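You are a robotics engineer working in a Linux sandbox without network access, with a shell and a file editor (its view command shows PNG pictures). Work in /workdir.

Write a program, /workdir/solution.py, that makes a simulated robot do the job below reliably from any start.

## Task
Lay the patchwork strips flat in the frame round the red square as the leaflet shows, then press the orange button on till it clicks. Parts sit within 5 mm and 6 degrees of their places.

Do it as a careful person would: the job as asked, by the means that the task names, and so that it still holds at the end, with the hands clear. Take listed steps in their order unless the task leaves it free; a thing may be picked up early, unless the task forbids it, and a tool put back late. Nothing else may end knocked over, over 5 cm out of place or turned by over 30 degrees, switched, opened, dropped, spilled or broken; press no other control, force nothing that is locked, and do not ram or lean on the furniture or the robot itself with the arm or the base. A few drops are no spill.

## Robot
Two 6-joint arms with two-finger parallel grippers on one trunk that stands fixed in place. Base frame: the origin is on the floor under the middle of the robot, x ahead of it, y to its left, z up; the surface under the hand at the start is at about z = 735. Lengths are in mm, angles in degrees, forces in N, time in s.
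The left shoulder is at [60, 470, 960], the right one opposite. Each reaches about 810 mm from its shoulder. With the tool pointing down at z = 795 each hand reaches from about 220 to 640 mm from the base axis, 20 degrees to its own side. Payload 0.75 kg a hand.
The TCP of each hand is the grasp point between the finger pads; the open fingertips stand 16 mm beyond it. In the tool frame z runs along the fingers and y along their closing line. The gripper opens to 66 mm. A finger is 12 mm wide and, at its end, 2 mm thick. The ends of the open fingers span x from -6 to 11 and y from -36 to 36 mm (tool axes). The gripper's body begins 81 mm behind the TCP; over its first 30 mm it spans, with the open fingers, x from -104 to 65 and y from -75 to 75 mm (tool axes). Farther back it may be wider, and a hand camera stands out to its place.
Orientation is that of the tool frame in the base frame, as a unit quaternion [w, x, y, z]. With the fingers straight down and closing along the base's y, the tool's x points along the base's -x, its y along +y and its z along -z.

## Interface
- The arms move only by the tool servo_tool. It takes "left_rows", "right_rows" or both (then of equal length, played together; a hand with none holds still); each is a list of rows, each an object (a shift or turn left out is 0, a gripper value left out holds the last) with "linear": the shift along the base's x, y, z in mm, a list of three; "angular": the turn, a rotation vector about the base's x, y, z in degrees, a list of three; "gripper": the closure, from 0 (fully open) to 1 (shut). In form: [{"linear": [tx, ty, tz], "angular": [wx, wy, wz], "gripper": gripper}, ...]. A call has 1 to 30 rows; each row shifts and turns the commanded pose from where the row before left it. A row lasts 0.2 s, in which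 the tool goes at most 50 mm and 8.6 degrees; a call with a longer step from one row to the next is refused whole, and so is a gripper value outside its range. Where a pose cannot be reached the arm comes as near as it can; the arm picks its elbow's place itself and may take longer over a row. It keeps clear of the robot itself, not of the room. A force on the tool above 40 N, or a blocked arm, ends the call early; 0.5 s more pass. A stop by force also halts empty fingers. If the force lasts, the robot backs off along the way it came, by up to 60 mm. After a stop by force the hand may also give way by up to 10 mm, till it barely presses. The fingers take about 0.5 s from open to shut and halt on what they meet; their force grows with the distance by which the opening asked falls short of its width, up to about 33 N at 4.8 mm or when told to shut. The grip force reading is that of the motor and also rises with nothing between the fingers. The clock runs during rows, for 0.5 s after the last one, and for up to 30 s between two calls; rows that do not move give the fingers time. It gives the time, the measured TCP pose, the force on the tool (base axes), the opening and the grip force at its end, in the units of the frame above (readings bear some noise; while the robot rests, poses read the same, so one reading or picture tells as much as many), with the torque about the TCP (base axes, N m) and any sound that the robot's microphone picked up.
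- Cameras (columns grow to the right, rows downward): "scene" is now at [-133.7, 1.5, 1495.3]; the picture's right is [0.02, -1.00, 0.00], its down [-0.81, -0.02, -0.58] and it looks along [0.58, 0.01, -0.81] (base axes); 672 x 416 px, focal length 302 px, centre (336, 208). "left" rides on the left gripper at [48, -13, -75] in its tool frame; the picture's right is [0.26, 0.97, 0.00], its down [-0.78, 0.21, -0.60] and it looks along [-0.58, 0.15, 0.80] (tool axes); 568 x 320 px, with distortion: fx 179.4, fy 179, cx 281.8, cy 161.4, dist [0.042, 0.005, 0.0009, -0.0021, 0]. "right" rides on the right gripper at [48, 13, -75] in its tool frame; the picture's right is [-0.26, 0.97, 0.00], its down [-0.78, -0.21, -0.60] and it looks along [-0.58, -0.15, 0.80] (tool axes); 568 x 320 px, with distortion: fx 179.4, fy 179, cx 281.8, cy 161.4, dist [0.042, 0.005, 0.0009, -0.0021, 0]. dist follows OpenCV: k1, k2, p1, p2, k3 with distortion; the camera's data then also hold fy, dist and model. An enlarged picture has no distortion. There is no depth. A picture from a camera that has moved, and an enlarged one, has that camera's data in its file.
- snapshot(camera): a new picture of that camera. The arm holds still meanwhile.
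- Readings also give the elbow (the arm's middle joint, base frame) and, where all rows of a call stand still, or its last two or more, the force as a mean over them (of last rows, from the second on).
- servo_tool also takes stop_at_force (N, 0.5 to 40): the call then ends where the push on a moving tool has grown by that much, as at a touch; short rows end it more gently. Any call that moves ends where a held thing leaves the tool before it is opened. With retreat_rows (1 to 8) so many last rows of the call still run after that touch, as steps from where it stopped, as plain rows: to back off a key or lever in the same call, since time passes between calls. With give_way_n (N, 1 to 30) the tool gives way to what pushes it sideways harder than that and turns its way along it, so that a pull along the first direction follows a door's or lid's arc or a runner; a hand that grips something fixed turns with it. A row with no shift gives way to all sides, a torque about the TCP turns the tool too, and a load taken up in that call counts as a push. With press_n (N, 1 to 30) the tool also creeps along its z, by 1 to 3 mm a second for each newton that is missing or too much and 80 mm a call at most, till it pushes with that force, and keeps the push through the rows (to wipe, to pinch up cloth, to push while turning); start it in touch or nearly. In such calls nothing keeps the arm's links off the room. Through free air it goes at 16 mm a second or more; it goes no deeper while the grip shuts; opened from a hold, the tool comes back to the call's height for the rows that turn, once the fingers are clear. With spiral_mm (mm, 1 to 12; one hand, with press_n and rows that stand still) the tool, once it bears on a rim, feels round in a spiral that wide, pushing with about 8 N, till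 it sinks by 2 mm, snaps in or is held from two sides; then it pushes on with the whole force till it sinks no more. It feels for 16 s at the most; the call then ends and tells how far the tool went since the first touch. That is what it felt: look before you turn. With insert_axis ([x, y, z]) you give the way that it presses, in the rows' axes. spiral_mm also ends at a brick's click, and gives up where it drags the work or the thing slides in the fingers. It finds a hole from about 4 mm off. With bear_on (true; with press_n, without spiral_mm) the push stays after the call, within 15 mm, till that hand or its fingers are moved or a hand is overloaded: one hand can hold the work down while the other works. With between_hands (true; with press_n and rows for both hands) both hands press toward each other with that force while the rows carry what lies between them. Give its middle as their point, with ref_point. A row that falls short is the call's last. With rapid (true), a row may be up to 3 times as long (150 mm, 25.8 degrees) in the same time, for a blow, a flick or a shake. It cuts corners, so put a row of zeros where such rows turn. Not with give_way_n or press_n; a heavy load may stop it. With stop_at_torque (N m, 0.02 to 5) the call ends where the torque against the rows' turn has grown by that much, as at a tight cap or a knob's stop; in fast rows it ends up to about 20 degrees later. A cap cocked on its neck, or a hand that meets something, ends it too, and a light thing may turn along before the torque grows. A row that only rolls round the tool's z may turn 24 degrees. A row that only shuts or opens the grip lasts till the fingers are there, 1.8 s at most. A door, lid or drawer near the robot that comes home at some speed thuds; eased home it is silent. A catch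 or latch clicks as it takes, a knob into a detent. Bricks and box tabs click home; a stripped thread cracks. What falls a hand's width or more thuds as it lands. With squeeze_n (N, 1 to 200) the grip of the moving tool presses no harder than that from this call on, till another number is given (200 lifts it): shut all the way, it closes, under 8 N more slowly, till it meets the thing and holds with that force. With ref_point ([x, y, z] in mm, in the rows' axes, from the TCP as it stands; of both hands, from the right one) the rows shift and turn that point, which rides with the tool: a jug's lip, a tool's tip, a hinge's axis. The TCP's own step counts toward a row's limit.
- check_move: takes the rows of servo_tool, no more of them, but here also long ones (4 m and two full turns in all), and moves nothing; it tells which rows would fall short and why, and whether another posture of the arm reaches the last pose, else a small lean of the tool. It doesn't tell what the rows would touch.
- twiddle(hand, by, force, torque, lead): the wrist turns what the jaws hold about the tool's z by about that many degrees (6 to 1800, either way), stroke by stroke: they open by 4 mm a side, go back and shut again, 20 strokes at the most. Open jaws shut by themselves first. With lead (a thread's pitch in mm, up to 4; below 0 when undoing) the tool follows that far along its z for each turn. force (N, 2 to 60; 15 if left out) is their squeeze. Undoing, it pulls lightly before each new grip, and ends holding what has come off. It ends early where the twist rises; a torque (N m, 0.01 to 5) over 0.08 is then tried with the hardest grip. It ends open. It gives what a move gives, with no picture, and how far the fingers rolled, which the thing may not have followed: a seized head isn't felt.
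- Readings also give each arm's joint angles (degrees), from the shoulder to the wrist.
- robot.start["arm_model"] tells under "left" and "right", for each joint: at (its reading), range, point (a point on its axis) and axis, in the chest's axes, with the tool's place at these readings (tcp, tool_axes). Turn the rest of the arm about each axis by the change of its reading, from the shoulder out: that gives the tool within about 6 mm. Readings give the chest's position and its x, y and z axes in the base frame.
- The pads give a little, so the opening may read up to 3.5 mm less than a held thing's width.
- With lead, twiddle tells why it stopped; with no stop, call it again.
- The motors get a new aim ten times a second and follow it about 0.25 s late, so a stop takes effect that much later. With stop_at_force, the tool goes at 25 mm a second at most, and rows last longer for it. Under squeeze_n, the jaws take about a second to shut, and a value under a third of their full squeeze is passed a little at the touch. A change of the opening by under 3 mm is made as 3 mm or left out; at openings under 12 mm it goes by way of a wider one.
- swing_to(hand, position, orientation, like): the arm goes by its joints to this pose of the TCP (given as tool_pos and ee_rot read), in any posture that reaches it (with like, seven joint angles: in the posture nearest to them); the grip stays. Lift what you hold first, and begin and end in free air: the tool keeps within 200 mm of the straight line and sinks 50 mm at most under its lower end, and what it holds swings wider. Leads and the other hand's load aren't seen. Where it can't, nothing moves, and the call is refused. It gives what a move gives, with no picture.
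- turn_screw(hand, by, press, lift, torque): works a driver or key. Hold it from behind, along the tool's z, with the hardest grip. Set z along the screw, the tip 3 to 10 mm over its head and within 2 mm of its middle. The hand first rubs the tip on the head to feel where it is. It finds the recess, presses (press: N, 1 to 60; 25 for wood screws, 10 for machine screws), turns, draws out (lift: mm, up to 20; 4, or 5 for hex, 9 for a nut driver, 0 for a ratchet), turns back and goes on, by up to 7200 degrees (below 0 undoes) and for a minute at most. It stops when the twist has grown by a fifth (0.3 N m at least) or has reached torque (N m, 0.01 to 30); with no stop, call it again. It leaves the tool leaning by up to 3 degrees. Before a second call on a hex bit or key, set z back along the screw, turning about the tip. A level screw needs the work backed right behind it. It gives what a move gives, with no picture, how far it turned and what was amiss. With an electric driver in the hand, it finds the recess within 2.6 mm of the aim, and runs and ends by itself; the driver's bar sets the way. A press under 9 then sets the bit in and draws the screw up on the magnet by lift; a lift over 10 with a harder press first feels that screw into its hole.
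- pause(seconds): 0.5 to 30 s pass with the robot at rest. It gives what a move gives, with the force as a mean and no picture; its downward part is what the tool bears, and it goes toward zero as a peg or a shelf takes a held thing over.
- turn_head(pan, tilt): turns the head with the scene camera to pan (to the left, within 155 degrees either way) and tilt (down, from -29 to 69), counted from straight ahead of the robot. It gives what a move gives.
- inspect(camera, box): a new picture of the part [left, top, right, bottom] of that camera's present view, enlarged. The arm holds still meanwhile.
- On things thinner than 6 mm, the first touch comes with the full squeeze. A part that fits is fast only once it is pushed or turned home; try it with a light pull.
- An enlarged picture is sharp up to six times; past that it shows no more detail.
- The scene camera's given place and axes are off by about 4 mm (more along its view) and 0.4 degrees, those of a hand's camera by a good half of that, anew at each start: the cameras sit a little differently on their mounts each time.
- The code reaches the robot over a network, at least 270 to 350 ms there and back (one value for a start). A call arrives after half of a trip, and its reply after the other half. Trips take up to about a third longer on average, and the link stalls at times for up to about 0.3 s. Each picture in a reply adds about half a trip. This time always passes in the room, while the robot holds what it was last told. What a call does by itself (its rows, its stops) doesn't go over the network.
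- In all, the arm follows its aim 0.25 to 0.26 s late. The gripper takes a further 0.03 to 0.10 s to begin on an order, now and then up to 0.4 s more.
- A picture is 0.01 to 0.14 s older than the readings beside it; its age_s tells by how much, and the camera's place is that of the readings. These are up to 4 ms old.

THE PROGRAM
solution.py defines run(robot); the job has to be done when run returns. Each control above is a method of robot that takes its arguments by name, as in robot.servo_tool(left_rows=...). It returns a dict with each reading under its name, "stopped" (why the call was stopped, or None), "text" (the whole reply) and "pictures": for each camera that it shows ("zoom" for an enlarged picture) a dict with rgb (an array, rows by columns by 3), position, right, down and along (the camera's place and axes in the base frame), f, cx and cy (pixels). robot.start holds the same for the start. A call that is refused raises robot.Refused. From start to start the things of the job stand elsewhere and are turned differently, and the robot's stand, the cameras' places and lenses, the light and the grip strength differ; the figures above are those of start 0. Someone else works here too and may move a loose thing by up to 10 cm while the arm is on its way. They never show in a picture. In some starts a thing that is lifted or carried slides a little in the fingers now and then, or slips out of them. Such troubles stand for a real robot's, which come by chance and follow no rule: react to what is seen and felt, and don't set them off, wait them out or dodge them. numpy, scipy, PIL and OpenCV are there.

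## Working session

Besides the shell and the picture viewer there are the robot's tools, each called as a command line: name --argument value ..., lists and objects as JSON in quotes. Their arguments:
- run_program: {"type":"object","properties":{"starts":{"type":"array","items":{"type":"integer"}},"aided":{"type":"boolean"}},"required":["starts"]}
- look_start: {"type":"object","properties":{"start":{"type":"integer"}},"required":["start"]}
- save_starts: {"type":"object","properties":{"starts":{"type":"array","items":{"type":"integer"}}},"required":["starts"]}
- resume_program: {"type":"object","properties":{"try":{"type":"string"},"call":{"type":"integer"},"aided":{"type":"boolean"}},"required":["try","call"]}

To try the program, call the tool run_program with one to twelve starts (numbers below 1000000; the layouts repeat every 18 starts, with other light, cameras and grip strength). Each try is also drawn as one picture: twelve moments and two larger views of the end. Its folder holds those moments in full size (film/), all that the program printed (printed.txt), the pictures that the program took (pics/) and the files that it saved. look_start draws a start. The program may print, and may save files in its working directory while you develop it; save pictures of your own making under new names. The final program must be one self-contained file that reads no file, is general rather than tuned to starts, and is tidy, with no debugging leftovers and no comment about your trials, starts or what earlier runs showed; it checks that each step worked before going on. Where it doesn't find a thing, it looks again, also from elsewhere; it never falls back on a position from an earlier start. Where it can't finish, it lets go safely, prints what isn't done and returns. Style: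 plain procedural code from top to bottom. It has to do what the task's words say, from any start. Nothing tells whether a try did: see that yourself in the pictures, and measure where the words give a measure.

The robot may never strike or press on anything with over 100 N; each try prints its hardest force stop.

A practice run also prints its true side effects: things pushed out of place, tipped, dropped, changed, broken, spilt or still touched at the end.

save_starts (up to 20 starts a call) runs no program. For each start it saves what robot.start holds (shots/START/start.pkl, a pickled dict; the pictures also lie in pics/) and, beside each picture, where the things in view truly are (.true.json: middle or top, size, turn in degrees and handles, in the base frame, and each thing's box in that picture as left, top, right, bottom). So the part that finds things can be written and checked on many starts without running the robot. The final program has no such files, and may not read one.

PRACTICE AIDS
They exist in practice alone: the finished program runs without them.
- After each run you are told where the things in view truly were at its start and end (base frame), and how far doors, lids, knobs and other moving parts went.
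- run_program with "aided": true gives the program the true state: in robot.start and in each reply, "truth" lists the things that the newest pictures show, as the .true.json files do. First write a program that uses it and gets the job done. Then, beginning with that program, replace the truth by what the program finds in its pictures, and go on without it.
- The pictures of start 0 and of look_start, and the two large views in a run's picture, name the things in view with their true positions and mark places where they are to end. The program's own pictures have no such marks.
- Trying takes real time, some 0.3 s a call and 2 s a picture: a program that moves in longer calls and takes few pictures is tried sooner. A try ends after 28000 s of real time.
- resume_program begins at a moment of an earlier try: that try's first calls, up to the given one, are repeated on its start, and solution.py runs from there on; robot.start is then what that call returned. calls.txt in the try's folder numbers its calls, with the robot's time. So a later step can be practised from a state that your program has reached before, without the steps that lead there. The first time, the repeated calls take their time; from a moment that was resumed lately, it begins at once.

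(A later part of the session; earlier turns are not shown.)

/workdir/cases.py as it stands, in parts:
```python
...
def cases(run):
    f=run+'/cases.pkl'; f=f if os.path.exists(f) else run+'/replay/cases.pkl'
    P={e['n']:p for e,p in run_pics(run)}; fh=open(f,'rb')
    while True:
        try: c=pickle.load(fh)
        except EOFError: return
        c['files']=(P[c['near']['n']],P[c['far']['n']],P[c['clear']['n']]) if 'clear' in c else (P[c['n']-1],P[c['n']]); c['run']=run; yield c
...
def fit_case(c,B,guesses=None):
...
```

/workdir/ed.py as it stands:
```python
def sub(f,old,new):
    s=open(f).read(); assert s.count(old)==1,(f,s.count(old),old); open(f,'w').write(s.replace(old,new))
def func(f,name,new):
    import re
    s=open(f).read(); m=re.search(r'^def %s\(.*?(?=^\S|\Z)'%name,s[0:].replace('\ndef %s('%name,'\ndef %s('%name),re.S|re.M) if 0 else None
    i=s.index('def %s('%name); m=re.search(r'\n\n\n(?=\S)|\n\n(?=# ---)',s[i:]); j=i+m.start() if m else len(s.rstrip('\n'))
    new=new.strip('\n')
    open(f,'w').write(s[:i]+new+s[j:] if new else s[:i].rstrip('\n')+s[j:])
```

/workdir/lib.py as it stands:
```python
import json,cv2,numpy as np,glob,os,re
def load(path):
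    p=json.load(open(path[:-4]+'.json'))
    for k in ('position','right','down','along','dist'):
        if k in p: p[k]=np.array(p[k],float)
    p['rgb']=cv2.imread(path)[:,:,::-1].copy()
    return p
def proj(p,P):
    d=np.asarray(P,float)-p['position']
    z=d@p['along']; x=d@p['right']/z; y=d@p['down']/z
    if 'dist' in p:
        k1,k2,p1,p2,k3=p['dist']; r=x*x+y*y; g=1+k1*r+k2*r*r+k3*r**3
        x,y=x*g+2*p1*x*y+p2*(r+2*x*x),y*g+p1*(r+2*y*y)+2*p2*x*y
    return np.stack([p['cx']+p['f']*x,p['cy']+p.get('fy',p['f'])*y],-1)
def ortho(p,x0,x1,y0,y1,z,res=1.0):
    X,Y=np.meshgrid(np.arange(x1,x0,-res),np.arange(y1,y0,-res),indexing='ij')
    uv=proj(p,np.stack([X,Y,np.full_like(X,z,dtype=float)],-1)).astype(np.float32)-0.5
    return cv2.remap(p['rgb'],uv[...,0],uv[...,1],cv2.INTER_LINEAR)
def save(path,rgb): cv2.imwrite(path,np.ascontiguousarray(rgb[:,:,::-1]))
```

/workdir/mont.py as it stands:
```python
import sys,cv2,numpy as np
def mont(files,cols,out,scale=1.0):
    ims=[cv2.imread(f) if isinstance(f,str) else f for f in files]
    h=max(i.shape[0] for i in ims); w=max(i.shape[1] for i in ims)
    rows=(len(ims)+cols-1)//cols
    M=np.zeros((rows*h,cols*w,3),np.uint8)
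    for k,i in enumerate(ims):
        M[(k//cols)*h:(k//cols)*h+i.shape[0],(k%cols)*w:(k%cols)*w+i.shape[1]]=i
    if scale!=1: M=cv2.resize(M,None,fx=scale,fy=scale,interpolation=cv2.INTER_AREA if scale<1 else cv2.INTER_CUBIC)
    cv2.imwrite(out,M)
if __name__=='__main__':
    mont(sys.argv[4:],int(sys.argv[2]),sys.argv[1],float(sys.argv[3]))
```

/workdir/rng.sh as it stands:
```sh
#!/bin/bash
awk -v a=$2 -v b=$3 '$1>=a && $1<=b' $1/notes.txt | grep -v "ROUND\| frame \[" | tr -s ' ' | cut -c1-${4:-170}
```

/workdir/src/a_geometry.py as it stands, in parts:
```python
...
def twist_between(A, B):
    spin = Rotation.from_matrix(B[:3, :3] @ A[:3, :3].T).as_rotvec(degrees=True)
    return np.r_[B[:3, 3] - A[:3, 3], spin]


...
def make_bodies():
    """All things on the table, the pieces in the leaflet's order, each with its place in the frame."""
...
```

```bash
cd /workdir && cat cases.py devhead.py devtail.py; ls runs | tail -20; cat show.sh ends.py
```

```text
from dev import *
import os
def cases(run):
    f=run+'/cases.pkl'; f=f if os.path.exists(f) else run+'/replay/cases.pkl'
    P={e['n']:p for e,p in run_pics(run)}; fh=open(f,'rb')
    while True:
        try: c=pickle.load(fh)
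        except EOFError: return
        c['files']=(P[c['near']['n']],P[c['far']['n']],P[c['clear']['n']]) if 'clear' in c else (P[c['n']-1],P[c['n']]); c['run']=run; yield c
def setup(c,B):
    for k,(p,s) in c['poses'].items(): B[k].update(pose=p,sure=s)
    return [dict(c[k],rgb=load(f)['rgb'].astype(np.float32)) for k,f in zip(('near','far'),c['files'])]
def fit_case(c,B,guesses=None):
    near,far=setup(c,B); piece=B[c['piece']]; tool=c['tool']; origin=tool[:3,3]
    hand, still = c['doubt'] * np.diag([2, 2, 2, 0.7, 0.7, 0.7]), np.zeros((6, 6))
    marks = [(near, body, np.c_[-hand, still]) for body in located(B, but=piece) if body["sure"]]
    marks.append((dict(far, covers=far["covers"][::2]), fingertips(c, tool), np.c_[hand, still]))
    fits=[]
    if 'clear' in c: far=dict(c['clear'],rgb=load(c['files'][2])['rgb'].astype(np.float32))
    for pose,spread,favour in guesses or c['guesses']:
        own = np.c_[hand if c["held"] else still, recentred(spread, pose, origin)]
        links = [(near, dict(piece, pose=pose), own - np.c_[hand, still]),(far, dict(piece, pose=pose), own)]
        u,t = fit_edges(marks + links, located(B), origin)
        fits.append(dict(tool=moved(tool, hand @ u[:6]),pose=about(origin, own @ u) @ pose,marks=support(t[:len(marks)]),support=support(t[-2:]),favour=favour,nfar=len(t[-1])))
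    return fits


# ---- dev helpers
def dev_truth(body):
    for t in BOT.truth or []:
        w=t['name'].split()[0]
        if (body['name']=='frame' and w=='patchwork') or ('size' in body and w==body['colour'] and (w in('red','orange') or abs(max(t['size'])-body['size'][0])<3)): return t
DEV={'off':np.zeros(3)}
def dev_err(body,pose):
    t=dev_truth(body)
    if t is None: return ''
    per=360/body.get('turns',4)
    return 'ERR %s yaw %.1f tilt %.0f/%s'%(pose[:3,3]-t['centre']-DEV['off'],(yaw_of(pose)-t['yaw']+per/2)%per-per/2,np.degrees(np.arccos(min(1,pose[2,2]))),t['tilt'])
def dev_draw(view,bodies,k=1.5):
    im=cv2.resize((255*(view['rgb']/255)**.7).astype(np.uint8),None,fx=k,fy=k,interpolation=cv2.INTER_CUBIC)
    eye=view['pose'][:3,3]
    for b in bodies:
        if b['name']=='leaflet': continue
        m,h,n,_=outline(eye,b)
        ok=~hidden(eye,m,[o for o in bodies if o is not b]+[c for c in view['covers'] if c['name']!=b['name']],2.5)
        A=(project(view,m-h*.4)+.5)*k-.5; B=(project(view,m+h*.4)+.5)*k-.5
        for a,c in zip(A[ok],B[ok]):
            if abs(a).max()<4000 and abs(c).max()<4000: cv2.line(im,tuple((a*16).astype(int)),tuple((c*16).astype(int)),(255,0,255) if b.get('mark') else (0,255,255),1,cv2.LINE_AA,4)
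    return im[:,:,::-1]
def dev_look(job,arm,piece,look,far,fits,best,n):
    near=look['near']; tool=look['fingers']['pose']
    T=best['trusts']; f=lambda l:'%.2f/%d'%(support(l),sum(map(len,l)))
    note('    look',twist_between(tool,best['tool']),'marks',f(T[:n-1]),'fing',f(T[n-1:n]),*(['piece',f(T[-2:-1]),f(T[-1:]),'g',best['guess'],[round(float(x['support']),2) for x in fits],twist_between(piece['pose'] if not arm['held'] else best['tool']@arm['grip'],best['pose']),dev_err(piece,best['pose'])] if piece else []))
    ch=best['tool']@inverse(tool); B=located(job['bodies'],but=piece)+([dict(piece,pose=best['pose'],mark=1)] if piece else [])+[dict(look['fingers'],pose=best['tool'])]
    cv=lambda v:[dict(c,pose=ch@c['pose']) for c in v['covers']]
    cv2.imwrite('look%04d.jpg'%BOT.n,np.hstack([dev_draw(dict(near,pose=ch@near['pose'],covers=cv(near)),B,1.3),dev_draw(dict(far,covers=cv(far)),B,1)[:416]]) if far['rgb'].shape[0]>=416 else np.hstack([dev_draw(dict(near,pose=ch@near['pose'],covers=cv(near)),B,1.3)[:far['rgb'].shape[0]],dev_draw(dict(far,covers=cv(far)),B,1)]))
def dev_round(job,close):
    B=job['bodies']; t=dev_truth(B['frame']); out=[]
    if t: DEV['off']=np.r_[B['frame']['pose'][:2,3]-t['centre'][:2],0]
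    for p in pieces(B):
        if near_place(B,p):
            d=(inverse(B['frame']['pose'])@p['pose'])[:3,3]-p['place'][:3,3]; per=360/p['turns']
            y=(yaw_of(p['pose'])-yaw_of(place_of(B,p))+per/2)%per-per/2; q=dev_truth(p)
            out.append('%s%d(%.1f %.1f %.1fd%s)'%(p['colour'][:2],p['size'][0],d[0],d[1],y,'' if p['sure'] else ' UP'))
            if q and t:
                e=apply(turn(z=-yaw_of(B['frame']['pose'])),np.array(q['centre'])-[*t['centre'][:2],MAT_Z])-p['place'][:3,3]
                if np.abs(e-d).max()>1.4: out[-1]+='!%s'%e
    note('ROUND frame',B['frame']['pose'][:2,3],yaw_of(B['frame']['pose']),' '.join(out))
    cv2.imwrite('round%04d.jpg'%BOT.n,dev_draw(close,located(B)))

def dev_step(job,arm,piece,label):
    B=job['bodies']; P=place_of(B,piece); keep=BOT.truth; BOT.truth=BOT.last.get('truth'); q,t=dev_truth(piece),dev_truth(B['frame']); BOT.truth=keep
    out=[]
    if arm['held']: out+=['think',(inverse(P)@true_pose(arm)@arm['grip'])[:3,3]]
    if q and t:
        per=360/piece['turns']; F=shift(*t['centre'][:2],MAT_Z)@turn(z=yaw_of(B['frame']['pose']))
        out+=['true',apply(inverse(F@piece['place']),q['centre']),'yaw %.1f tilt %s'%((q['yaw']-yaw_of(P)+per/2)%per-per/2,q['tilt'])]
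    note('   >',label,*out,'F',arm['force'])
def dev_case(job,arm,piece,doubt,look,clear,guesses):
    near,far=look['near'],look['far']
    q=dev_truth(piece) if piece else None
    c=dict(n=BOT.n,doubt=doubt,piece=piece and piece['name'],poses={k:(b['pose'],b['sure']) for k,b in job['bodies'].items()},tool=look['fingers']['pose'],clear={k:v for k,v in clear.items() if k!='rgb'},opening=arm['opening'],held=bool(arm['held']),
      near={k:v for k,v in near.items() if k!='rgb'},far={k:v for k,v in far.items() if k!='rgb'},guesses=guesses if piece else None,truth=q,off=DEV['off'],grip=arm.get('grip'))
    _pickle.dump(c,open('cases.pkl','ab'))


# ---- dev only
import pickle as _pickle, time as _time
LOG=[]; _run=run; _OUT=open('notes.txt','w'); _T0=_time.time()
np.set_printoptions(precision=1,suppress=True,linewidth=200)
class _Proxy:
    def __init__(s,r): s._r=r; s.start=r.start; s.Refused=r.Refused; s.n=0; s.truth=r.start.get('truth'); s.last=r.start
    def __getattr__(s,name):
        def call(**kw):
            out=getattr(s._r,name)(**kw); s.n+=1
            if out.get('pictures') and 'truth' in out: s.truth=out['truth']
            if 'left_tool_pos' in out: s.last=out
            LOG.append(dict(n=s.n,name=name,kw=kw,out={k:v for k,v in out.items() if k!='pictures'}))
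            if out.get('stopped'): note('STOPPED',out['stopped'])
            return out
        return call
def note(*a):
    print(BOT.n,*[round(float(x),2) if isinstance(x,(float,np.floating)) else x for x in a],file=_OUT,flush=True)
def run(robot):
    global BOT
    BOT=_Proxy(robot); open('source.py','w').write(open('solution.py').read())
    if 'left' not in (robot.start.get('pictures') or {}): BOT.start=dict(robot.start,pictures={c:BOT.snapshot(camera=c)['pictures'][c] for c in('left','right')})
    try: _run(BOT)
    finally:
        _pickle.dump(LOG,open('log.pkl','wb')); print('calls',BOT.n,'real',round(_time.time()-_T0),'cpu',round(_time.process_time()))
026_start24
026_start28
026_start29
026_start4
026_start7
026_start9
027_start112
027_start20
027_start223
027_start26
027_start30
027_start31
027_start333
027_start34
027_start35
027_start41
027_start460
027_start5072
028_start30
029_start30
#!/bin/bash
# key lines of a run
grep -E "${2:-PLAN|SETBACK|AFTER|PUSH|PRESS|SHORT|SLIDE|weak|STOPPED}" $1/notes.txt | cut -c1-${3:-190}
import sys,glob,cv2,numpy as np
ims=[]
for r in sorted(glob.glob(f'runs/{sys.argv[1]}_*'),key=lambda r:int(r.split('start')[1])):
    f=sorted(glob.glob(r+'/pics/*zoom.png'),key=lambda f:int(f.split('/')[-1].split('_')[0]))[-1]
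    im=cv2.imread(f)[40:390,110:560]; im=(255*(im/255)**.8).astype(np.uint8)
    cv2.putText(im,r.split('start')[1],(4,22),0,.7,(0,255,255),2); ims.append(im)
while len(ims)%4: ims.append(0*ims[0])
cv2.imwrite('pics/m.png',np.vstack([np.hstack(ims[i:i+4]) for i in range(0,len(ims),4)]))
```

```bash
cd /workdir && grep -h "SETBACK" runs/02[679]_*/notes.txt | sed 's/.*SETBACK//' | sed -E 's/the [a-z]+ [0-9]+ mm strip/the STRIP/' | cut -c1-70 | sort | uniq -c | sort -rn
```

```text
     41  the hand has come down on something
     32  the STRIP lies otherwise than it seemed
     12  the table does not look as it did
      5  the frame is not where it was
      5  the STRIP is not where it should be
      3  the orange button lies otherwise than it seemed
      1  the red square lies otherwise than it seemed
      1  the hand does not get where it should
      1  the STRIP is not in the fingers
      1  the STRIP feels otherwise than it looked
      1  stopped in row 5 (right hand): the held thing left the tool; the comm
      1  stopped in row 1 (right hand): the force on the tool passed its limit
```

```bash
cd /workdir && grep -H -B1 "SETBACK the table does not\|is not where it should be" runs/02[679]_*/notes.txt | grep look\ \\[ | sed 's/runs.//; s/notes.txt.//' | cut -c1-200; grep -c "come down on something" runs/02[679]_*/notes.txt
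```

```text
026_start24/551     look [-1.2  0.5  0.3 -0.2 -0.1  0.1] marks 0.77/293 fing 0.80/13 piece 0.19/33 0.06/37 g 1 [0.08, 0.12, 0.11] [ 4.4 -0.3  0.2  0.   0.3  1. ] ERR [-28.1  74.3   0.2] yaw 6.8 tilt 0
026_start28/510     look [-4.1 -2.6 -0.6 -0.9 -0.3 -0.4] marks 0.32/2 fing 0.00/0 piece 0.80/15 0.49/12 g 0 [0.66, 0.72] [ 0.5  0.4  0.1 -0.1  0.1  0. ] ERR [1.4 3.9 3.9] yaw -0.3 tilt 39/37
026_start29/166     look [ 1.9  1.2 -0.6  0.8  0.7 -0.3] marks 0.58/49 fing 0.56/9 piece 0.07/14 0.01/10 g 1 [0.09, 0.04, 0.07] [ 0.5  2.3 -0.   0.   0.   0. ] ERR [ 0.1 38.6 -0. ] yaw -1.9 tilt 0/0
026_start29/716     look [-2.7  2.1 -1.8 -0.1  0.1 -0.2] marks 0.37/8 fing 0.23/6 piece 0.85/39 0.79/40 g 2 [0.82, 0.59, 0.82] [ 0.4  0.2  0.4 -3.6 -0.2  0.1] 
026_start9/485     look [-0.1  3.2 -0.8  1.8  0.6  0.2] marks 0.80/85 fing 0.83/13 piece 0.01/25 0.02/33 g 1 [0.03, 0.02, 0.03] [ 0.   0.1  0.  -0.  -0.  -0.1] ERR [ 62.8 -34.7   0. ] yaw -0.2 tilt 0/
027_start223/735     look [-0.4  0.  -0.3  0.   0.3 -0.1] marks 0.40/211 fing 0.61/12 piece 0.91/34 0.96/18 g 2 [0.95, 0.67, 0.92, 0.47] [ 0.6  1.6 -0.1 -0.9 -0.5  0.2] ERR [-0.8 -0.   0.3] yaw -0.4 t
027_start223/769     look [-0.5 -1.5 -0.1  0.   0.2 -0.5] marks 0.38/261 fing 0.48/13 piece 0.64/37 0.71/48 g 2 [0.73, 0.56, 0.68, 0.45, 0.59, 0.62] [ 0.   0.4 -0.3 -0.5  0.   0.3] ERR [ 7.2 -0.5 -0.3
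027_start34/62     look [ 1.7  0.  -2.8 -0.1  0.4  0.2] marks 0.75/97 fing 0.82/12 piece 0.04/31 0.04/37 g 1 [0.16, 0.04, 0.06] [-3.9 -1.9 -0.   0.2 -0.3  0.5] ERR [-1.9 86.3 -0. ] yaw 0.9 tilt 0/0
027_start41/63     look [ 3.1 -2.3 -0.9 -0.9 -0.3  0.4] marks 0.75/145 fing 0.88/12 piece 0.00/14 0.00/15 g 1 [0.01, 0.0, 0.01] [-0. -0. -0. -0. -0.  0.] ERR [-18.9  66.1  -0. ] yaw -8.3 tilt 0/0
027_start460/404     look [-8.  -6.1 -2.6 -0.1 -0.5 -0.5] marks 0.40/2 fing 0.00/0 piece 0.70/16 0.77/14 g 0 [0.73, 0.76] [ 0.5  0.3 -0.1  0.1 -0.2  0.1] ERR [-1.   0.6  2.1] yaw 1.0 tilt 40/40
029_start30/553     look [ 2.6  1.6 -7.  -4.   1.6 -0.6] marks 0.35/218 fing 0.05/27 piece 0.39/32 0.83/41 g 2 [0.7, 0.51, 0.64, 0.41, 0.57, 0.54, 0.56, 0.61] [ 0.1 -0.2 -0.1 -0.7 -1.2 -0.3] ERR [-1. 
029_start30/561     look [ 4.8  0.9 -2.8 -1.3  1.  -0.1] marks 0.36/226 fing 0.03/12 piece 0.55/32 0.85/41 g 2 [0.71, 0.56, 0.72, 0.5, 0.45, 0.5, 0.49, 0.57] [ 0.3 -0.3 -0.1 -0.6 -1.5 -0.1] ERR [-1.  
029_start30/569     look [ 4.6  1.  -3.5 -1.   1.  -0.2] marks 0.36/221 fing 0.03/12 piece 0.47/32 0.82/41 g 2 [0.68, 0.5, 0.67, 0.46, 0.64, 0.46, 0.36, 0.58] [ 0.1 -0.1  0.1 -0.6 -1.4 -0.2] ERR [-1.2
029_start30/577     look [ 2.1  0.8 -7.1 -3.9  1.9 -0.7] marks 0.33/225 fing 0.05/28 piece 0.41/32 0.86/41 g 2 [0.69, 0.5, 0.67, 0.42, 0.56, 0.53, 0.54, 0.61] [ 0.2 -0.1 -0.1 -0.7 -1.3 -0.4] ERR [-1.1
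029_start30/585     look [ 1.9  1.  -7.3 -3.7  1.8 -1. ] marks 0.32/227 fing 0.05/28 piece 0.39/32 0.84/41 g 2 [0.7, 0.52, 0.65, 0.43, 0.58, 0.52, 0.54, 0.6] [ 0.  -0.1  0.  -0.7 -1.3 -0.4] ERR [-1.1 
029_start30/1050     look [ 0.8  0.  14.4 -0.   1.1 -1.1] marks 0.31/259 fing 0.06/20 piece 0.71/25 0.60/46 g 0 [0.64, 0.65] [ 0.2 -0.1 -0.2 -0.4 -0.3 -0. ] 
029_start30/1121     look [-0.1  5.1  0.4  0.3 -0.1 -0.4] marks 0.47/255 fing 0.06/8 piece 0.79/39 0.80/49 g 2 [0.76, 0.7, 0.8, 0.6, 0.72, 0.79] [-0.9 -0.6 -0.1  0.5  0.   0. ] 
runs/026_start11/notes.txt:0
runs/026_start14/notes.txt:0
runs/026_start15/notes.txt:0
runs/026_start18/notes.txt:0
runs/026_start19/notes.txt:0
runs/026_start21/notes.txt:0
runs/026_start24/notes.txt:0
runs/026_start28/notes.txt:0
runs/026_start29/notes.txt:0
runs/026_start4/notes.txt:0
runs/026_start7/notes.txt:0
runs/026_start9/notes.txt:0
runs/027_start112/notes.txt:0
runs/027_start20/notes.txt:0
runs/027_start223/notes.txt:0
runs/027_start26/notes.txt:0
runs/027_start30/notes.txt:14
runs/027_start31/notes.txt:0
runs/027_start333/notes.txt:0
runs/027_start34/notes.txt:0
runs/027_start35/notes.txt:0
runs/027_start41/notes.txt:0
runs/027_start460/notes.txt:10
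runs/027_start5072/notes.txt:0
runs/029_start30/notes.txt:17
```

```bash
cd /workdir && cat src/b_fit.py | sed -n 60,202p; cat > t49.py <<'E'
from cases import *
B=make_bodies()
for c in cases('runs/029_start30'):
    if c['n'] in (553,561,569,577,585,593,1050,1121):
        for d in (c['doubt'],3.5,5,7):
            f=fit_case(dict(c,doubt=d),B); b=max(f,key=lambda f:f['support']+.5*f['marks']+f['favour'])
            print(c['n'],d,np.round(twist_between(c['tool'],b['tool']),1),round(b['marks'],2),round(b['support'],2))
E
python3 t49.py
```

```text
        crease = (facing[0] > 0.25) & body.get("cloth", False)
        outward = unit(first + second)
        normal = unit(np.cross(half, sight))
        downward = (first - second) * np.sign((second - first) @ body["pose"][2, :3] + 1e-9)[:, None]
        normal *= np.sign((normal * np.where(rim[:, None], outward, downward)).sum(1, keepdims=True) + 1e-9)
        middle = middle + solid["radius"] * np.where(rim[:, None], normal, outward)
        found.append(np.c_[middle, half, normal, crease][rim | crease])
    found = np.concatenate(found)
    axes = body["pose"][:3, :3]
    return apply(body["pose"], found[:, :3]), found[:, 3:6] @ axes.T, found[:, 6:9] @ axes.T, found[:, 9] > 0


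def lever(points, normals, origin):
    """How far each point goes along its normal per unit of a twist about origin."""
    return np.c_[normals, np.radians(np.cross(points - origin, normals))]


def either_side(profile, widths):
    """Means of each profile over so many samples before and after each sample."""
    index, each = np.arange(2 * SCAN + 1), np.arange(len(profile))[:, None]
    width = np.minimum(np.maximum(widths.round().astype(int), 1)[:, None], np.minimum(index, 2 * SCAN - index))
    total = np.cumsum(profile, 1) - profile / 2
    count = np.maximum(width, 1)[..., None]
    return (total - total[each, index - width]) / count, (total[each, index + width] - total) / count


def contrast(inside, outside):
    """How much two patches differ in tint, brightness and roughness."""
    change = (tint(inside[..., :3]) - tint(outside[..., :3])) * [1, 1, 0.6]
    return np.hypot(np.linalg.norm(change, axis=-1), inside[..., 3] - outside[..., 3])


def scan_edges(view, body, spread, bodies, origin, scale):
    """For each visible piece of the body's edges, how edge-like the picture is at each offset across it."""
    eye = view["pose"][:3, 3]
    middle, half, normal, crease = outline(eye, body)
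    others = [b for b in bodies if b["name"] != body["name"]] + view["covers"]
    probes = np.concatenate([middle + 0.7 * half, middle - 0.7 * half])
    seen = np.isfinite(colours_at(view, probes)[:, 0])
    if seen.any():
        seen &= ~(hidden(eye, probes, others, 2.5) | hidden(eye, probes, [body], 12.0))
    seen = seen.reshape(2, -1).all(0)
    sight = unit(middle - eye)
    pixel = np.linalg.norm(middle - eye, axis=1) * (sight @ view["pose"][:3, 2]) / view["f"][0]
    seen &= (pixel > 0) & (pixel < 2.6) & (np.linalg.norm(np.cross(half, sight), axis=1) > 0.6 * pixel)
    if not seen.any():
        return None
    middle, half, normal, crease, pixel = (a[seen] for a in (middle, half, normal, crease, pixel))
    effect = lever(middle, normal, origin) @ spread
    step = np.maximum(np.maximum(0.5 * pixel, 0.15), (3 * scale * np.linalg.norm(effect, axis=1) + 5) / SCAN)
    across = np.arange(-SCAN, SCAN + 1)[None, :, None, None] * (step[:, None] * normal)[:, None, None]
    along = np.linspace(-0.9, 0.9, 10)[None, None, :, None] * half[:, None, None]
    samples = colours_at(view, middle[:, None, None] + across + along)
    blind = np.isnan(samples[..., 0]).any(2)
    samples = np.nan_to_num(samples)
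    profile = np.dstack([samples.mean(2), np.log(samples[..., 2] + 6).std(2), blind])

    inside, outside = either_side(profile, np.maximum(1.6, 2.5 * pixel) / step)
    strength = contrast(inside, outside)
    if body.get("cloth"):
        # The pattern of the cloth makes edges too, but they vanish over a wider stretch.
        strength = np.minimum(strength, 1.3 * contrast(*either_side(profile, 5.0 / step)))
    own = np.array(TINTS[body["colour"]])
    apart = np.linalg.norm(tint(np.array([inside, outside])[..., :3])[..., :2] - view["grey"] - own, axis=-1)
    strength *= 0.1 + 0.9 * bell(np.maximum(apart[0], apart[1] * crease[:, None]), 0.12 + 0.35 * np.linalg.norm(own))
    strength[inside[..., 4] + outside[..., 4] > 0] = 0
    slope = (np.gradient(profile[..., :3], axis=1) * unit(outside[..., :3] - inside[..., :3])).sum(-1)
    return {"effect": effect, "step": step, "pixel": pixel, "score": strength / (strength + 0.15),
            "slope": ndimage.gaussian_filter1d(slope, 1.0, axis=1)}


def search_edges(effect, step, score):
    """A rough guess at the unknowns, by trying many at random, six unknowns at a time."""
    random, guess = np.random.default_rng(0), np.zeros(effect.shape[1])
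    for first in range(0, len(guess), 6):
        part = effect[:, first:first + 6]
        each = np.flatnonzero(abs(part).sum(1) > 0)
        if len(each) == 0:
            continue
        tries = random.normal(size=(3000, part.shape[1]))
        tries[:1000] *= 0.4
        for blur, scatter in ((3.0, 0.3), (2.0, 0.15), (1.2, 0.07), (0.8, 0.03), (0.6, 0.0)):
            smooth = ndimage.gaussian_filter1d(score ** 2, blur, axis=1)
            at = np.rint((effect[each] @ guess + tries @ part[each].T) / step[each]).astype(int) + SCAN
            merit = smooth[each, np.clip(at, 0, 2 * SCAN)].mean(1) * np.exp(-0.008 * (tries ** 2).sum(1))
            best = tries[np.argsort(-merit)[:40]]
            tries = np.r_[best, np.repeat(best, 25, 0) + scatter * random.normal(size=(1000, part.shape[1]))]
        guess[first:first + 6] = best[0]
    return guess


def match_edges(scans, start, search):
    """The unknowns that lay the models' edges on those of the pictures, and how well each edge agrees."""
    effect, step, pixel, score, slope = (np.concatenate([s[key] for s in scans])
                                         for key in ("effect", "step", "pixel", "score", "slope"))
    each, index = np.arange(len(step)), np.arange(-SCAN, SCAN + 1)
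    noise = 0.3 + 0.4 * pixel
    change = search_edges(effect, step, score) if search else 0 * start
    for window in (3.0, 2.0, 1.5):
        gap = (index * step[:, None] - (effect @ change)[:, None]) / noise[:, None]
        peak = np.argmax(score * bell(gap, 2.5 * window), 1)
        near = bell(index + SCAN - peak[:, None], 2.5) * np.maximum(slope, 1e-3) ** 2
        offset = step * (near @ index) / near.sum(1)
        for _ in range(4):
            trust = ramp(score[each, peak], 0, 0.4) ** 2
            trust /= (1 + ((offset - effect @ change) / (window * noise)) ** 2) ** 2
            weighted = effect.T * trust / noise ** 2 / 3
            change = np.linalg.solve(weighted @ effect + np.eye(len(start)), weighted @ offset - start)
    return start + change, trust


def about(origin, twist):
    """The motion that a twist about origin makes."""
    return moved(shift(*origin), twist) @ shift(*-origin)


def fit_edges(links, bodies, origin):
    """Fits unknowns of unit spread to pictures.

    A link (view, body, spread) says that in this view the body is off by the twist spread @ unknowns about
    origin. Returns the unknowns and, for each link, how well each visible edge agrees (0 to 1).
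    """
    unknowns = np.zeros(links[0][2].shape[1])
    for scale in (1.0, 0.4):
        scans = []
        for view, body, spread in links:
            back = inverse(about(origin, spread @ unknowns))
            scans.append(scan_edges(moved_view(view, back), body, spread, bodies, origin, scale))
        if not any(scans):
            return 0 * unknowns, [np.zeros(0) for _ in links]
        unknowns, trust = match_edges([scan for scan in scans if scan], unknowns, scale == 1.0)
    return unknowns, np.split(trust, np.cumsum([len(scan["step"]) if scan else 0 for scan in scans])[:-1])


def support(trusts):
    """The share of the visible edges that agree."""
    return np.concatenate(trusts).sum() / max(sum(map(len, trusts)), 4)


def fit_body(views, body, bodies, spread):
    """Where the body truly lies, near its supposed pose."""
    unknowns, trusts = fit_edges([(view, body, spread) for view in views], bodies, body["pose"][:3, 3])
    return {"pose": moved(body["pose"], spread @ unknowns), "support": support(trusts)}
553 2.0 [-4.7  0.3 12.   3.8  0.2  0.6] 0.1 0.18
553 3.5 [-5.4 -0.1 10.5  5.  -0.4  0.3] 0.11 0.33
553 5 [-13.4  -1.2  12.4   4.2  -0.5  -1.1] 0.1 0.31
553 7 [-21.   -8.5 -37.    3.   10.4  -2. ] 0.07 0.44
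561 2.0 [-7.1 10.   6.9  0.4 -1.3  3.2] 0.09 0.16
561 3.5 [-8.9  6.9 14.2 -0.9 -0.1  3.1] 0.09 0.18
561 5 [ 5.   2.  13.7  7.  -6.8 -2.3] 0.08 0.31
561 7 [-22.3  -4.9 -41.9   1.7   7.2  -5.3] 0.08 0.44
569 2.0 [ 2.2  4.7  9.2  1.1 -2.9  0.1] 0.09 0.15
569 3.5 [ 3.9 -5.3 24.3  1.8 -3.  -1.1] 0.1 0.15
569 5 [ 7.1 -1.4 13.   5.7 -5.9 -1.7] 0.08 0.16
569 7 [23.7 -5.5 12.1  8.4 -3.7  0.7] 0.11 0.16
577 2.0 [-7.  -1.3 12.3  2.7 -0.2  0.6] 0.1 0.19
577 3.5 [-7.3 -2.2 12.8  2.8 -0.1  0.6] 0.1 0.18
577 5 [ 9.3  1.9 11.7  2.3 -3.6 -3.8] 0.1 0.16
577 7 [-20.5   5.  -30.8   0.7  11.9   1.6] 0.06 0.32
585 2.0 [-7.3 -0.3 10.3  3.   0.   0.6] 0.1 0.19
585 3.5 [-7.9 -1.  10.8  3.  -0.1  0.6] 0.1 0.19
585 5 [ 6.6 -4.4 17.9 -0.7 -4.2 -4.6] 0.08 0.17
585 7 [-15.9  -7.3 -30.5  -0.1   9.9   5. ] 0.04 0.17
593 2.0 [10.8 -1.2  6.2  1.4  1.3 -1.2] 0.14 0.07
593 3.5 [19.2  0.7  2.7  2.8 -0.8 -2.7] 0.15 0.06
593 5 [  7.3 -21.8   0.7   5.   -3.7  -4.6] 0.13 0.08
593 7 [ 2.3 -3.2 -4.  17.8  2.3 -7.8] 0.12 0.07
1050 2.0 [-8.   2.6 -2.9  1.1  1.5  0.4] 0.16 0.09
1050 3.5 [-5.7 -2.3 -5.3  0.4  6.4 -0.8] 0.19 0.1
1050 5 [-1.8 -6.  -8.7  0.6  6.5  2.3] 0.16 0.09
1050 7 [-11.4 -27.3  -4.5   3.9   3.6  -0.9] 0.14 0.11
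1121 0.7 [-2.3  0.4 -0.7 -0.  -0.1 -0.2] 0.09 0.53
1121 3.5 [-8.6 11.9 -4.9  0.2 -4.5 -0.1] 0.1 0.49
1121 5 [-12.9   5.7  -6.9   0.9  -6.9   1. ] 0.11 0.53
1121 7 [-19.1  -1.6 -15.6   0.1  -9.1   5. ] 0.11 0.6
```

```bash
cd /workdir && ./rng.sh runs/029_start30 520 600 200; python3 mont.py pics/m.png 1 1 runs/029_start30/look0553.jpg runs/029_start30/look0561.jpg; ls runs/029_start30/pics | head -5; grep -n "def run_pics" -A10 dev.py
```

```text
520 miss [ 0.4 0.2 -1.6 0.1 0. -0.1] -0.6
522 look [-0. -0.7 0.2 0. 0.1 0.3] marks 0.72/110 fing 0.00/0
523 miss [ 6. 1.6 9.9 0.3 -1. -0. ] 4.4
524 miss [ 4.8 1.2 7.3 0.3 -0.8 0.4] 5.3
525 miss [ 4. 1. 7. 0.5 -0.9 0.6] 7.2
526 SETBACK the hand has come down on something
527 travel 20 0.0
531 wide green 100 mm strip 0.84 [-6. 0.9 0. 0. 0. -5.7] ERR [-1.1 -1.2 0. ] yaw 0.3 tilt 0/0
531 wide teal 60 mm strip 0.73 [-6.6 0.3 0. 0. 0. -5.2] ERR [-0.5 -1.1 0. ] yaw 0.8 tilt 0/0
531 wide pink 60 mm strip 0.85 [-8.5 -1.1 0. 0. 0. -4.6] ERR [-0.7 -1.2 0. ] yaw 0.5 tilt 0/0
531 PUSH green 100 mm strip 0 [ 9.8 4.6 -3.7 0. ]
531 STAND right [354.7 -76.1 771. 3.4 0. 0. ] 0.0
531 travel 16 0.0
534 look [-2.9 2.3 -1.7 0.4 0.2 0.2] marks 0.81/319 fing 0.53/15
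535 miss [1.1 0.4 0.2 0.1 0.2 0.1] -0.8
537 look [ 0.7 -0.2 0.6 -0. -0. -0.2] marks 0.80/310 fing 0.64/12
538 miss [ 0.7 -1. 0.5 -0.1 -0.2 -0.1] -2.2
538 > ready true [5.2 5.4 0. ] yaw -4.3 tilt 0 F [-0.7 -1.2 -2.2]
539 miss [-2.7 1. 1.3 0.2 0.3 -0.1] 0.1
539 > pushed true [ 6.8 -1.7 0. ] yaw -0.3 tilt 0 F [-3.9 -1.6 0.1]
540 miss [ 2. -1.2 -1.6 0. -0.1 0. ] -1.5
545 travel 16 0.0
547 look [ 0.2 0. -0.5 0. -0. 0. ] marks 0.69/287 fing 0.72/12 piece 0.85/22 0.84/41 g 0 [0.85, 0.61, 0.38, 0.34, 0.28, 0.29, 0.3, 0.52] [0.3 5.3 0.1 0.3 1.5 0.3] ERR [-1. -1.6 0.1] yaw 0.6 tilt 1/0
547 look [ 0.2 -0. -0.5 0. -0. 0.1] marks 0.69/287 fing 0.72/12 piece 0.86/22 0.85/41 g 0 [0.85, 0.62, 0.35, 0.35, 0.28, 0.28, 0.32, 0.6] [-0. 0.1 0. 0.4 0.1 0.3] ERR [-1. -1.5 0.1] yaw 0.8 tilt 2/0
547 wide teal 60 mm strip 0.88 [7.4 1.3 0. 0. 0. 3.7] ERR [-1. -0.8 0. ] yaw 0.5 tilt 0/0
547 AFTER green 100 mm strip False [ 0. 5.5 -5.2 0.9] 0.85
550 PLAN green 100 mm strip right mat cost 9.13 direct inf grip [-42.5 0. -42. ] slant -16 roll 0 [ 519.9 -302.4]
550 travel 16 0.0
553 look [ 2.6 1.6 -7. -4. 1.6 -0.6] marks 0.35/218 fing 0.05/27 piece 0.39/32 0.83/41 g 2 [0.7, 0.51, 0.64, 0.41, 0.57, 0.54, 0.56, 0.61] [ 0.1 -0.2 -0.1 -0.7 -1.2 -0.3] ERR [-1. -1.4 0. ] yaw 0.4 ti
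553 SETBACK the table does not look as it did
554 travel 16 0.0
558 PLAN green 100 mm strip right mat cost 9.59 direct inf grip [-41. 0. -35.] slant -16 roll 0 [ 492.4 -301.3]
558 travel 16 0.0
561 look [ 4.8 0.9 -2.8 -1.3 1. -0.1] marks 0.36/226 fing 0.03/12 piece 0.55/32 0.85/41 g 2 [0.71, 0.56, 0.72, 0.5, 0.45, 0.5, 0.49, 0.57] [ 0.3 -0.3 -0.1 -0.6 -1.5 -0.1] ERR [-1. -1.4 0. ] yaw 0.5 ti
561 SETBACK the table does not look as it did
562 travel 15 0.0
566 PLAN green 100 mm strip right mat cost 9.37 direct inf grip [-41. 0. -35.] slant -16 roll 0 [ 498.6 -286.1]
566 travel 16 0.0
569 look [ 4.6 1. -3.5 -1. 1. -0.2] marks 0.36/221 fing 0.03/12 piece 0.47/32 0.82/41 g 2 [0.68, 0.5, 0.67, 0.46, 0.64, 0.46, 0.36, 0.58] [ 0.1 -0.1 0.1 -0.6 -1.4 -0.2] ERR [-1.2 -1.3 0.2] yaw 0.4 til
569 SETBACK the table does not look as it did
570 travel 15 0.0
574 PLAN green 100 mm strip right mat cost 8.74 direct inf grip [-42.5 0. -42. ] slant -16 roll 0 [ 493. -285.]
574 travel 16 0.0
577 look [ 2.1 0.8 -7.1 -3.9 1.9 -0.7] marks 0.33/225 fing 0.05/28 piece 0.41/32 0.86/41 g 2 [0.69, 0.5, 0.67, 0.42, 0.56, 0.53, 0.54, 0.61] [ 0.2 -0.1 -0.1 -0.7 -1.3 -0.4] ERR [-1.1 -1.4 -0. ] yaw 0.
577 SETBACK the table does not look as it did
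578 travel 16 0.0
582 PLAN green 100 mm strip right mat cost 10.39 direct inf grip [-42.5 0. -42. ] slant -16 roll 0 [ 496.5 -310.1]
582 travel 16 0.0
585 look [ 1.9 1. -7.3 -3.7 1.8 -1. ] marks 0.32/227 fing 0.05/28 piece 0.39/32 0.84/41 g 2 [0.7, 0.52, 0.65, 0.43, 0.58, 0.52, 0.54, 0.6] [ 0. -0.1 0. -0.7 -1.3 -0.4] ERR [-1.1 -1.4 0.1] yaw 0.4 tilt
585 SETBACK the table does not look as it did
586 travel 16 0.0
590 PLAN green 100 mm strip right mat cost 9.8 direct inf grip [-42.5 0. -42. ] slant -16 roll 0 [ 504.4 -310.5]
590 travel 16 0.0
593 look [ 1.9 1.7 -7.1 -3.7 1.8 -0.9] marks 0.32/218 fing 0.06/28 piece 0.40/32 0.84/41 g 2 [0.74, 0.5, 0.65, 0.42, 0.57, 0.51, 0.48, 0.6] [-0. -0.2 0.1 -0.7 -1.3 -0.5] ERR [-1.2 -1.4 0.2] yaw 0.3 ti
594 miss [ 0.3 0.4 0.1 0.1 -0. -0.1] -3.0
596 look [-0.8 0.3 -3.2 -2.1 0.5 0.2] marks 0.37/174 fing 0.09/24 piece 0.31/32 0.84/41 g 1 [0.67, 0.6, 0.53, 0.51, 0.64, 0.42, 0.65] [ 0.2 -0.1 0.1 0. -0.2 0.1] ERR [-1. -1.4 0.1] yaw 0.4 tilt 0/0
597 miss [-0.4 -0.3 1.7 0.3 -0.3 -0. ] -1.0
598 shut 0.0 depth 6.68
599 SETBACK the green 100 mm strip is not in the fingers
600 travel 16 0.0
1000_zoom.json
1000_zoom.png
1001_zoom.json
1001_zoom.png
1003_right.json
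33:def run_pics(run):
34-    L=[e for e in pickle.load(open(f'{run}/log.pkl','rb')) if e['name'] in('snapshot','inspect')]
35-    fs=sorted(glob.glob(f'{run}/pics/*.png'),key=lambda f:int(f.split('/')[-1].split('_')[0]))[3:]
36-    return list(zip(L,fs))
```

View /workdir/pics/m.png

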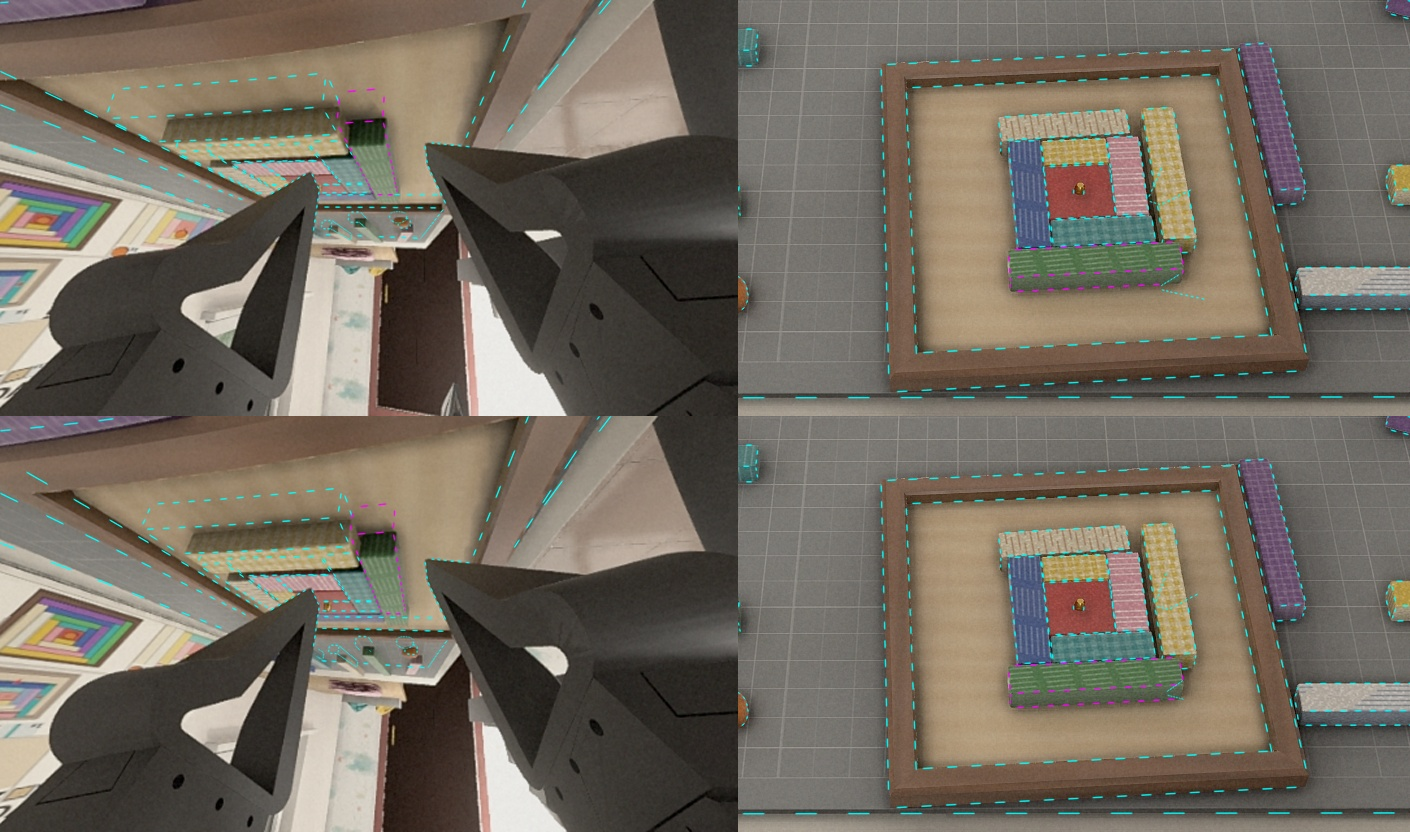

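```bash
cd /workdir && python3 - <<'E'
from ed import *
sub('dev.py',"key=lambda f:int(f.split('/')[-1].split('_')[0]))[3:]\n    return list(zip(L,fs))","key=lambda f:int(f.split('/')[-1].split('_')[0]))[-len(L):]\n    return list(zip(L,fs))")
E
python3 t49.py
```

```text
553 2.0 [ 2.6  1.6 -7.  -4.   1.6 -0.6] 0.31 0.64
553 3.5 [  3.6 -17.6  -7.   -5.    1.6  -1.6] 0.54 0.75
553 5 [  4.6 -17.6  -7.9  -4.2   1.7  -0.6] 0.42 0.64
553 7 [  3.2 -18.3  -6.6  -5.1   1.7  -1.7] 0.48 0.69
561 2.0 [ 4.8  0.9 -2.8 -1.3  1.  -0.1] 0.35 0.72
561 3.5 [  4.7 -15.   -2.6  -3.7   0.6  -2. ] 0.65 0.79
561 5 [  3.1 -11.7  -6.1  -2.   -0.6  -3.7] 0.44 0.75
561 7 [  4.8 -15.9  -2.   -3.9   0.6  -1.9] 0.59 0.73
569 2.0 [ 4.6  1.  -3.5 -1.   1.  -0.2] 0.34 0.67
569 3.5 [  4.9 -15.6  -2.8  -3.8   0.6  -1.9] 0.69 0.76
569 5 [  4.7 -15.6  -2.6  -3.8   0.6  -1.9] 0.64 0.74
569 7 [  4.2 -15.9  -1.9  -4.    0.6  -2. ] 0.61 0.71
577 2.0 [ 2.1  0.8 -7.1 -3.9  1.9 -0.7] 0.3 0.67
577 3.5 [  3.1 -18.   -7.4  -5.    1.8  -1.5] 0.5 0.76
577 5 [  4.1 -17.4  -8.2  -4.5   1.8  -0.8] 0.37 0.69
577 7 [  2.6 -17.2  -7.4  -5.1   1.8  -1.8] 0.45 0.7
585 2.0 [ 1.9  1.  -7.3 -3.7  1.8 -1. ] 0.29 0.65
585 3.5 [  3.1 -17.   -7.9  -4.7   1.6  -1.8] 0.49 0.74
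585 5 [  4.3 -18.   -8.2  -4.    1.9  -0.6] 0.4 0.69
585 7 [  2.6 -17.4  -7.1  -5.2   1.6  -1.8] 0.45 0.71
593 2.0 [ 1.9  1.7 -7.1 -3.7  1.8 -0.9] 0.29 0.65
593 3.5 [  3.1 -16.7  -7.2  -4.9   1.6  -1.7] 0.53 0.73
593 5 [  3.4 -18.5  -7.1  -4.2   1.8  -1. ] 0.44 0.71
593 7 [  4.1 -17.8  -7.6  -3.7   2.4  -0.2] 0.35 0.66
1050 2.0 [ 0.8  0.  14.4 -0.   1.1 -1.1] 0.29 0.64
1050 3.5 [  4.1 -12.9   4.7  -4.   -1.   -3.2] 0.65 0.83
1050 5 [  0.7 -11.5   8.6  -5.2  -1.6  -3.9] 0.57 0.83
1050 7 [  6.  -14.    3.3   0.6  -0.8   1.1] 0.24 0.72
1121 0.7 [-0.1  5.1  0.4  0.3 -0.1 -0.4] 0.46 0.8
1121 3.5 [  0.7 -14.6  -0.6  -0.1   0.   -0.1] 0.65 0.79
1121 5 [  0.6 -14.6  -0.7  -0.    0.   -0.1] 0.64 0.79
1121 7 [  0.6 -14.6  -1.   -0.1   0.   -0.1] 0.62 0.79
```

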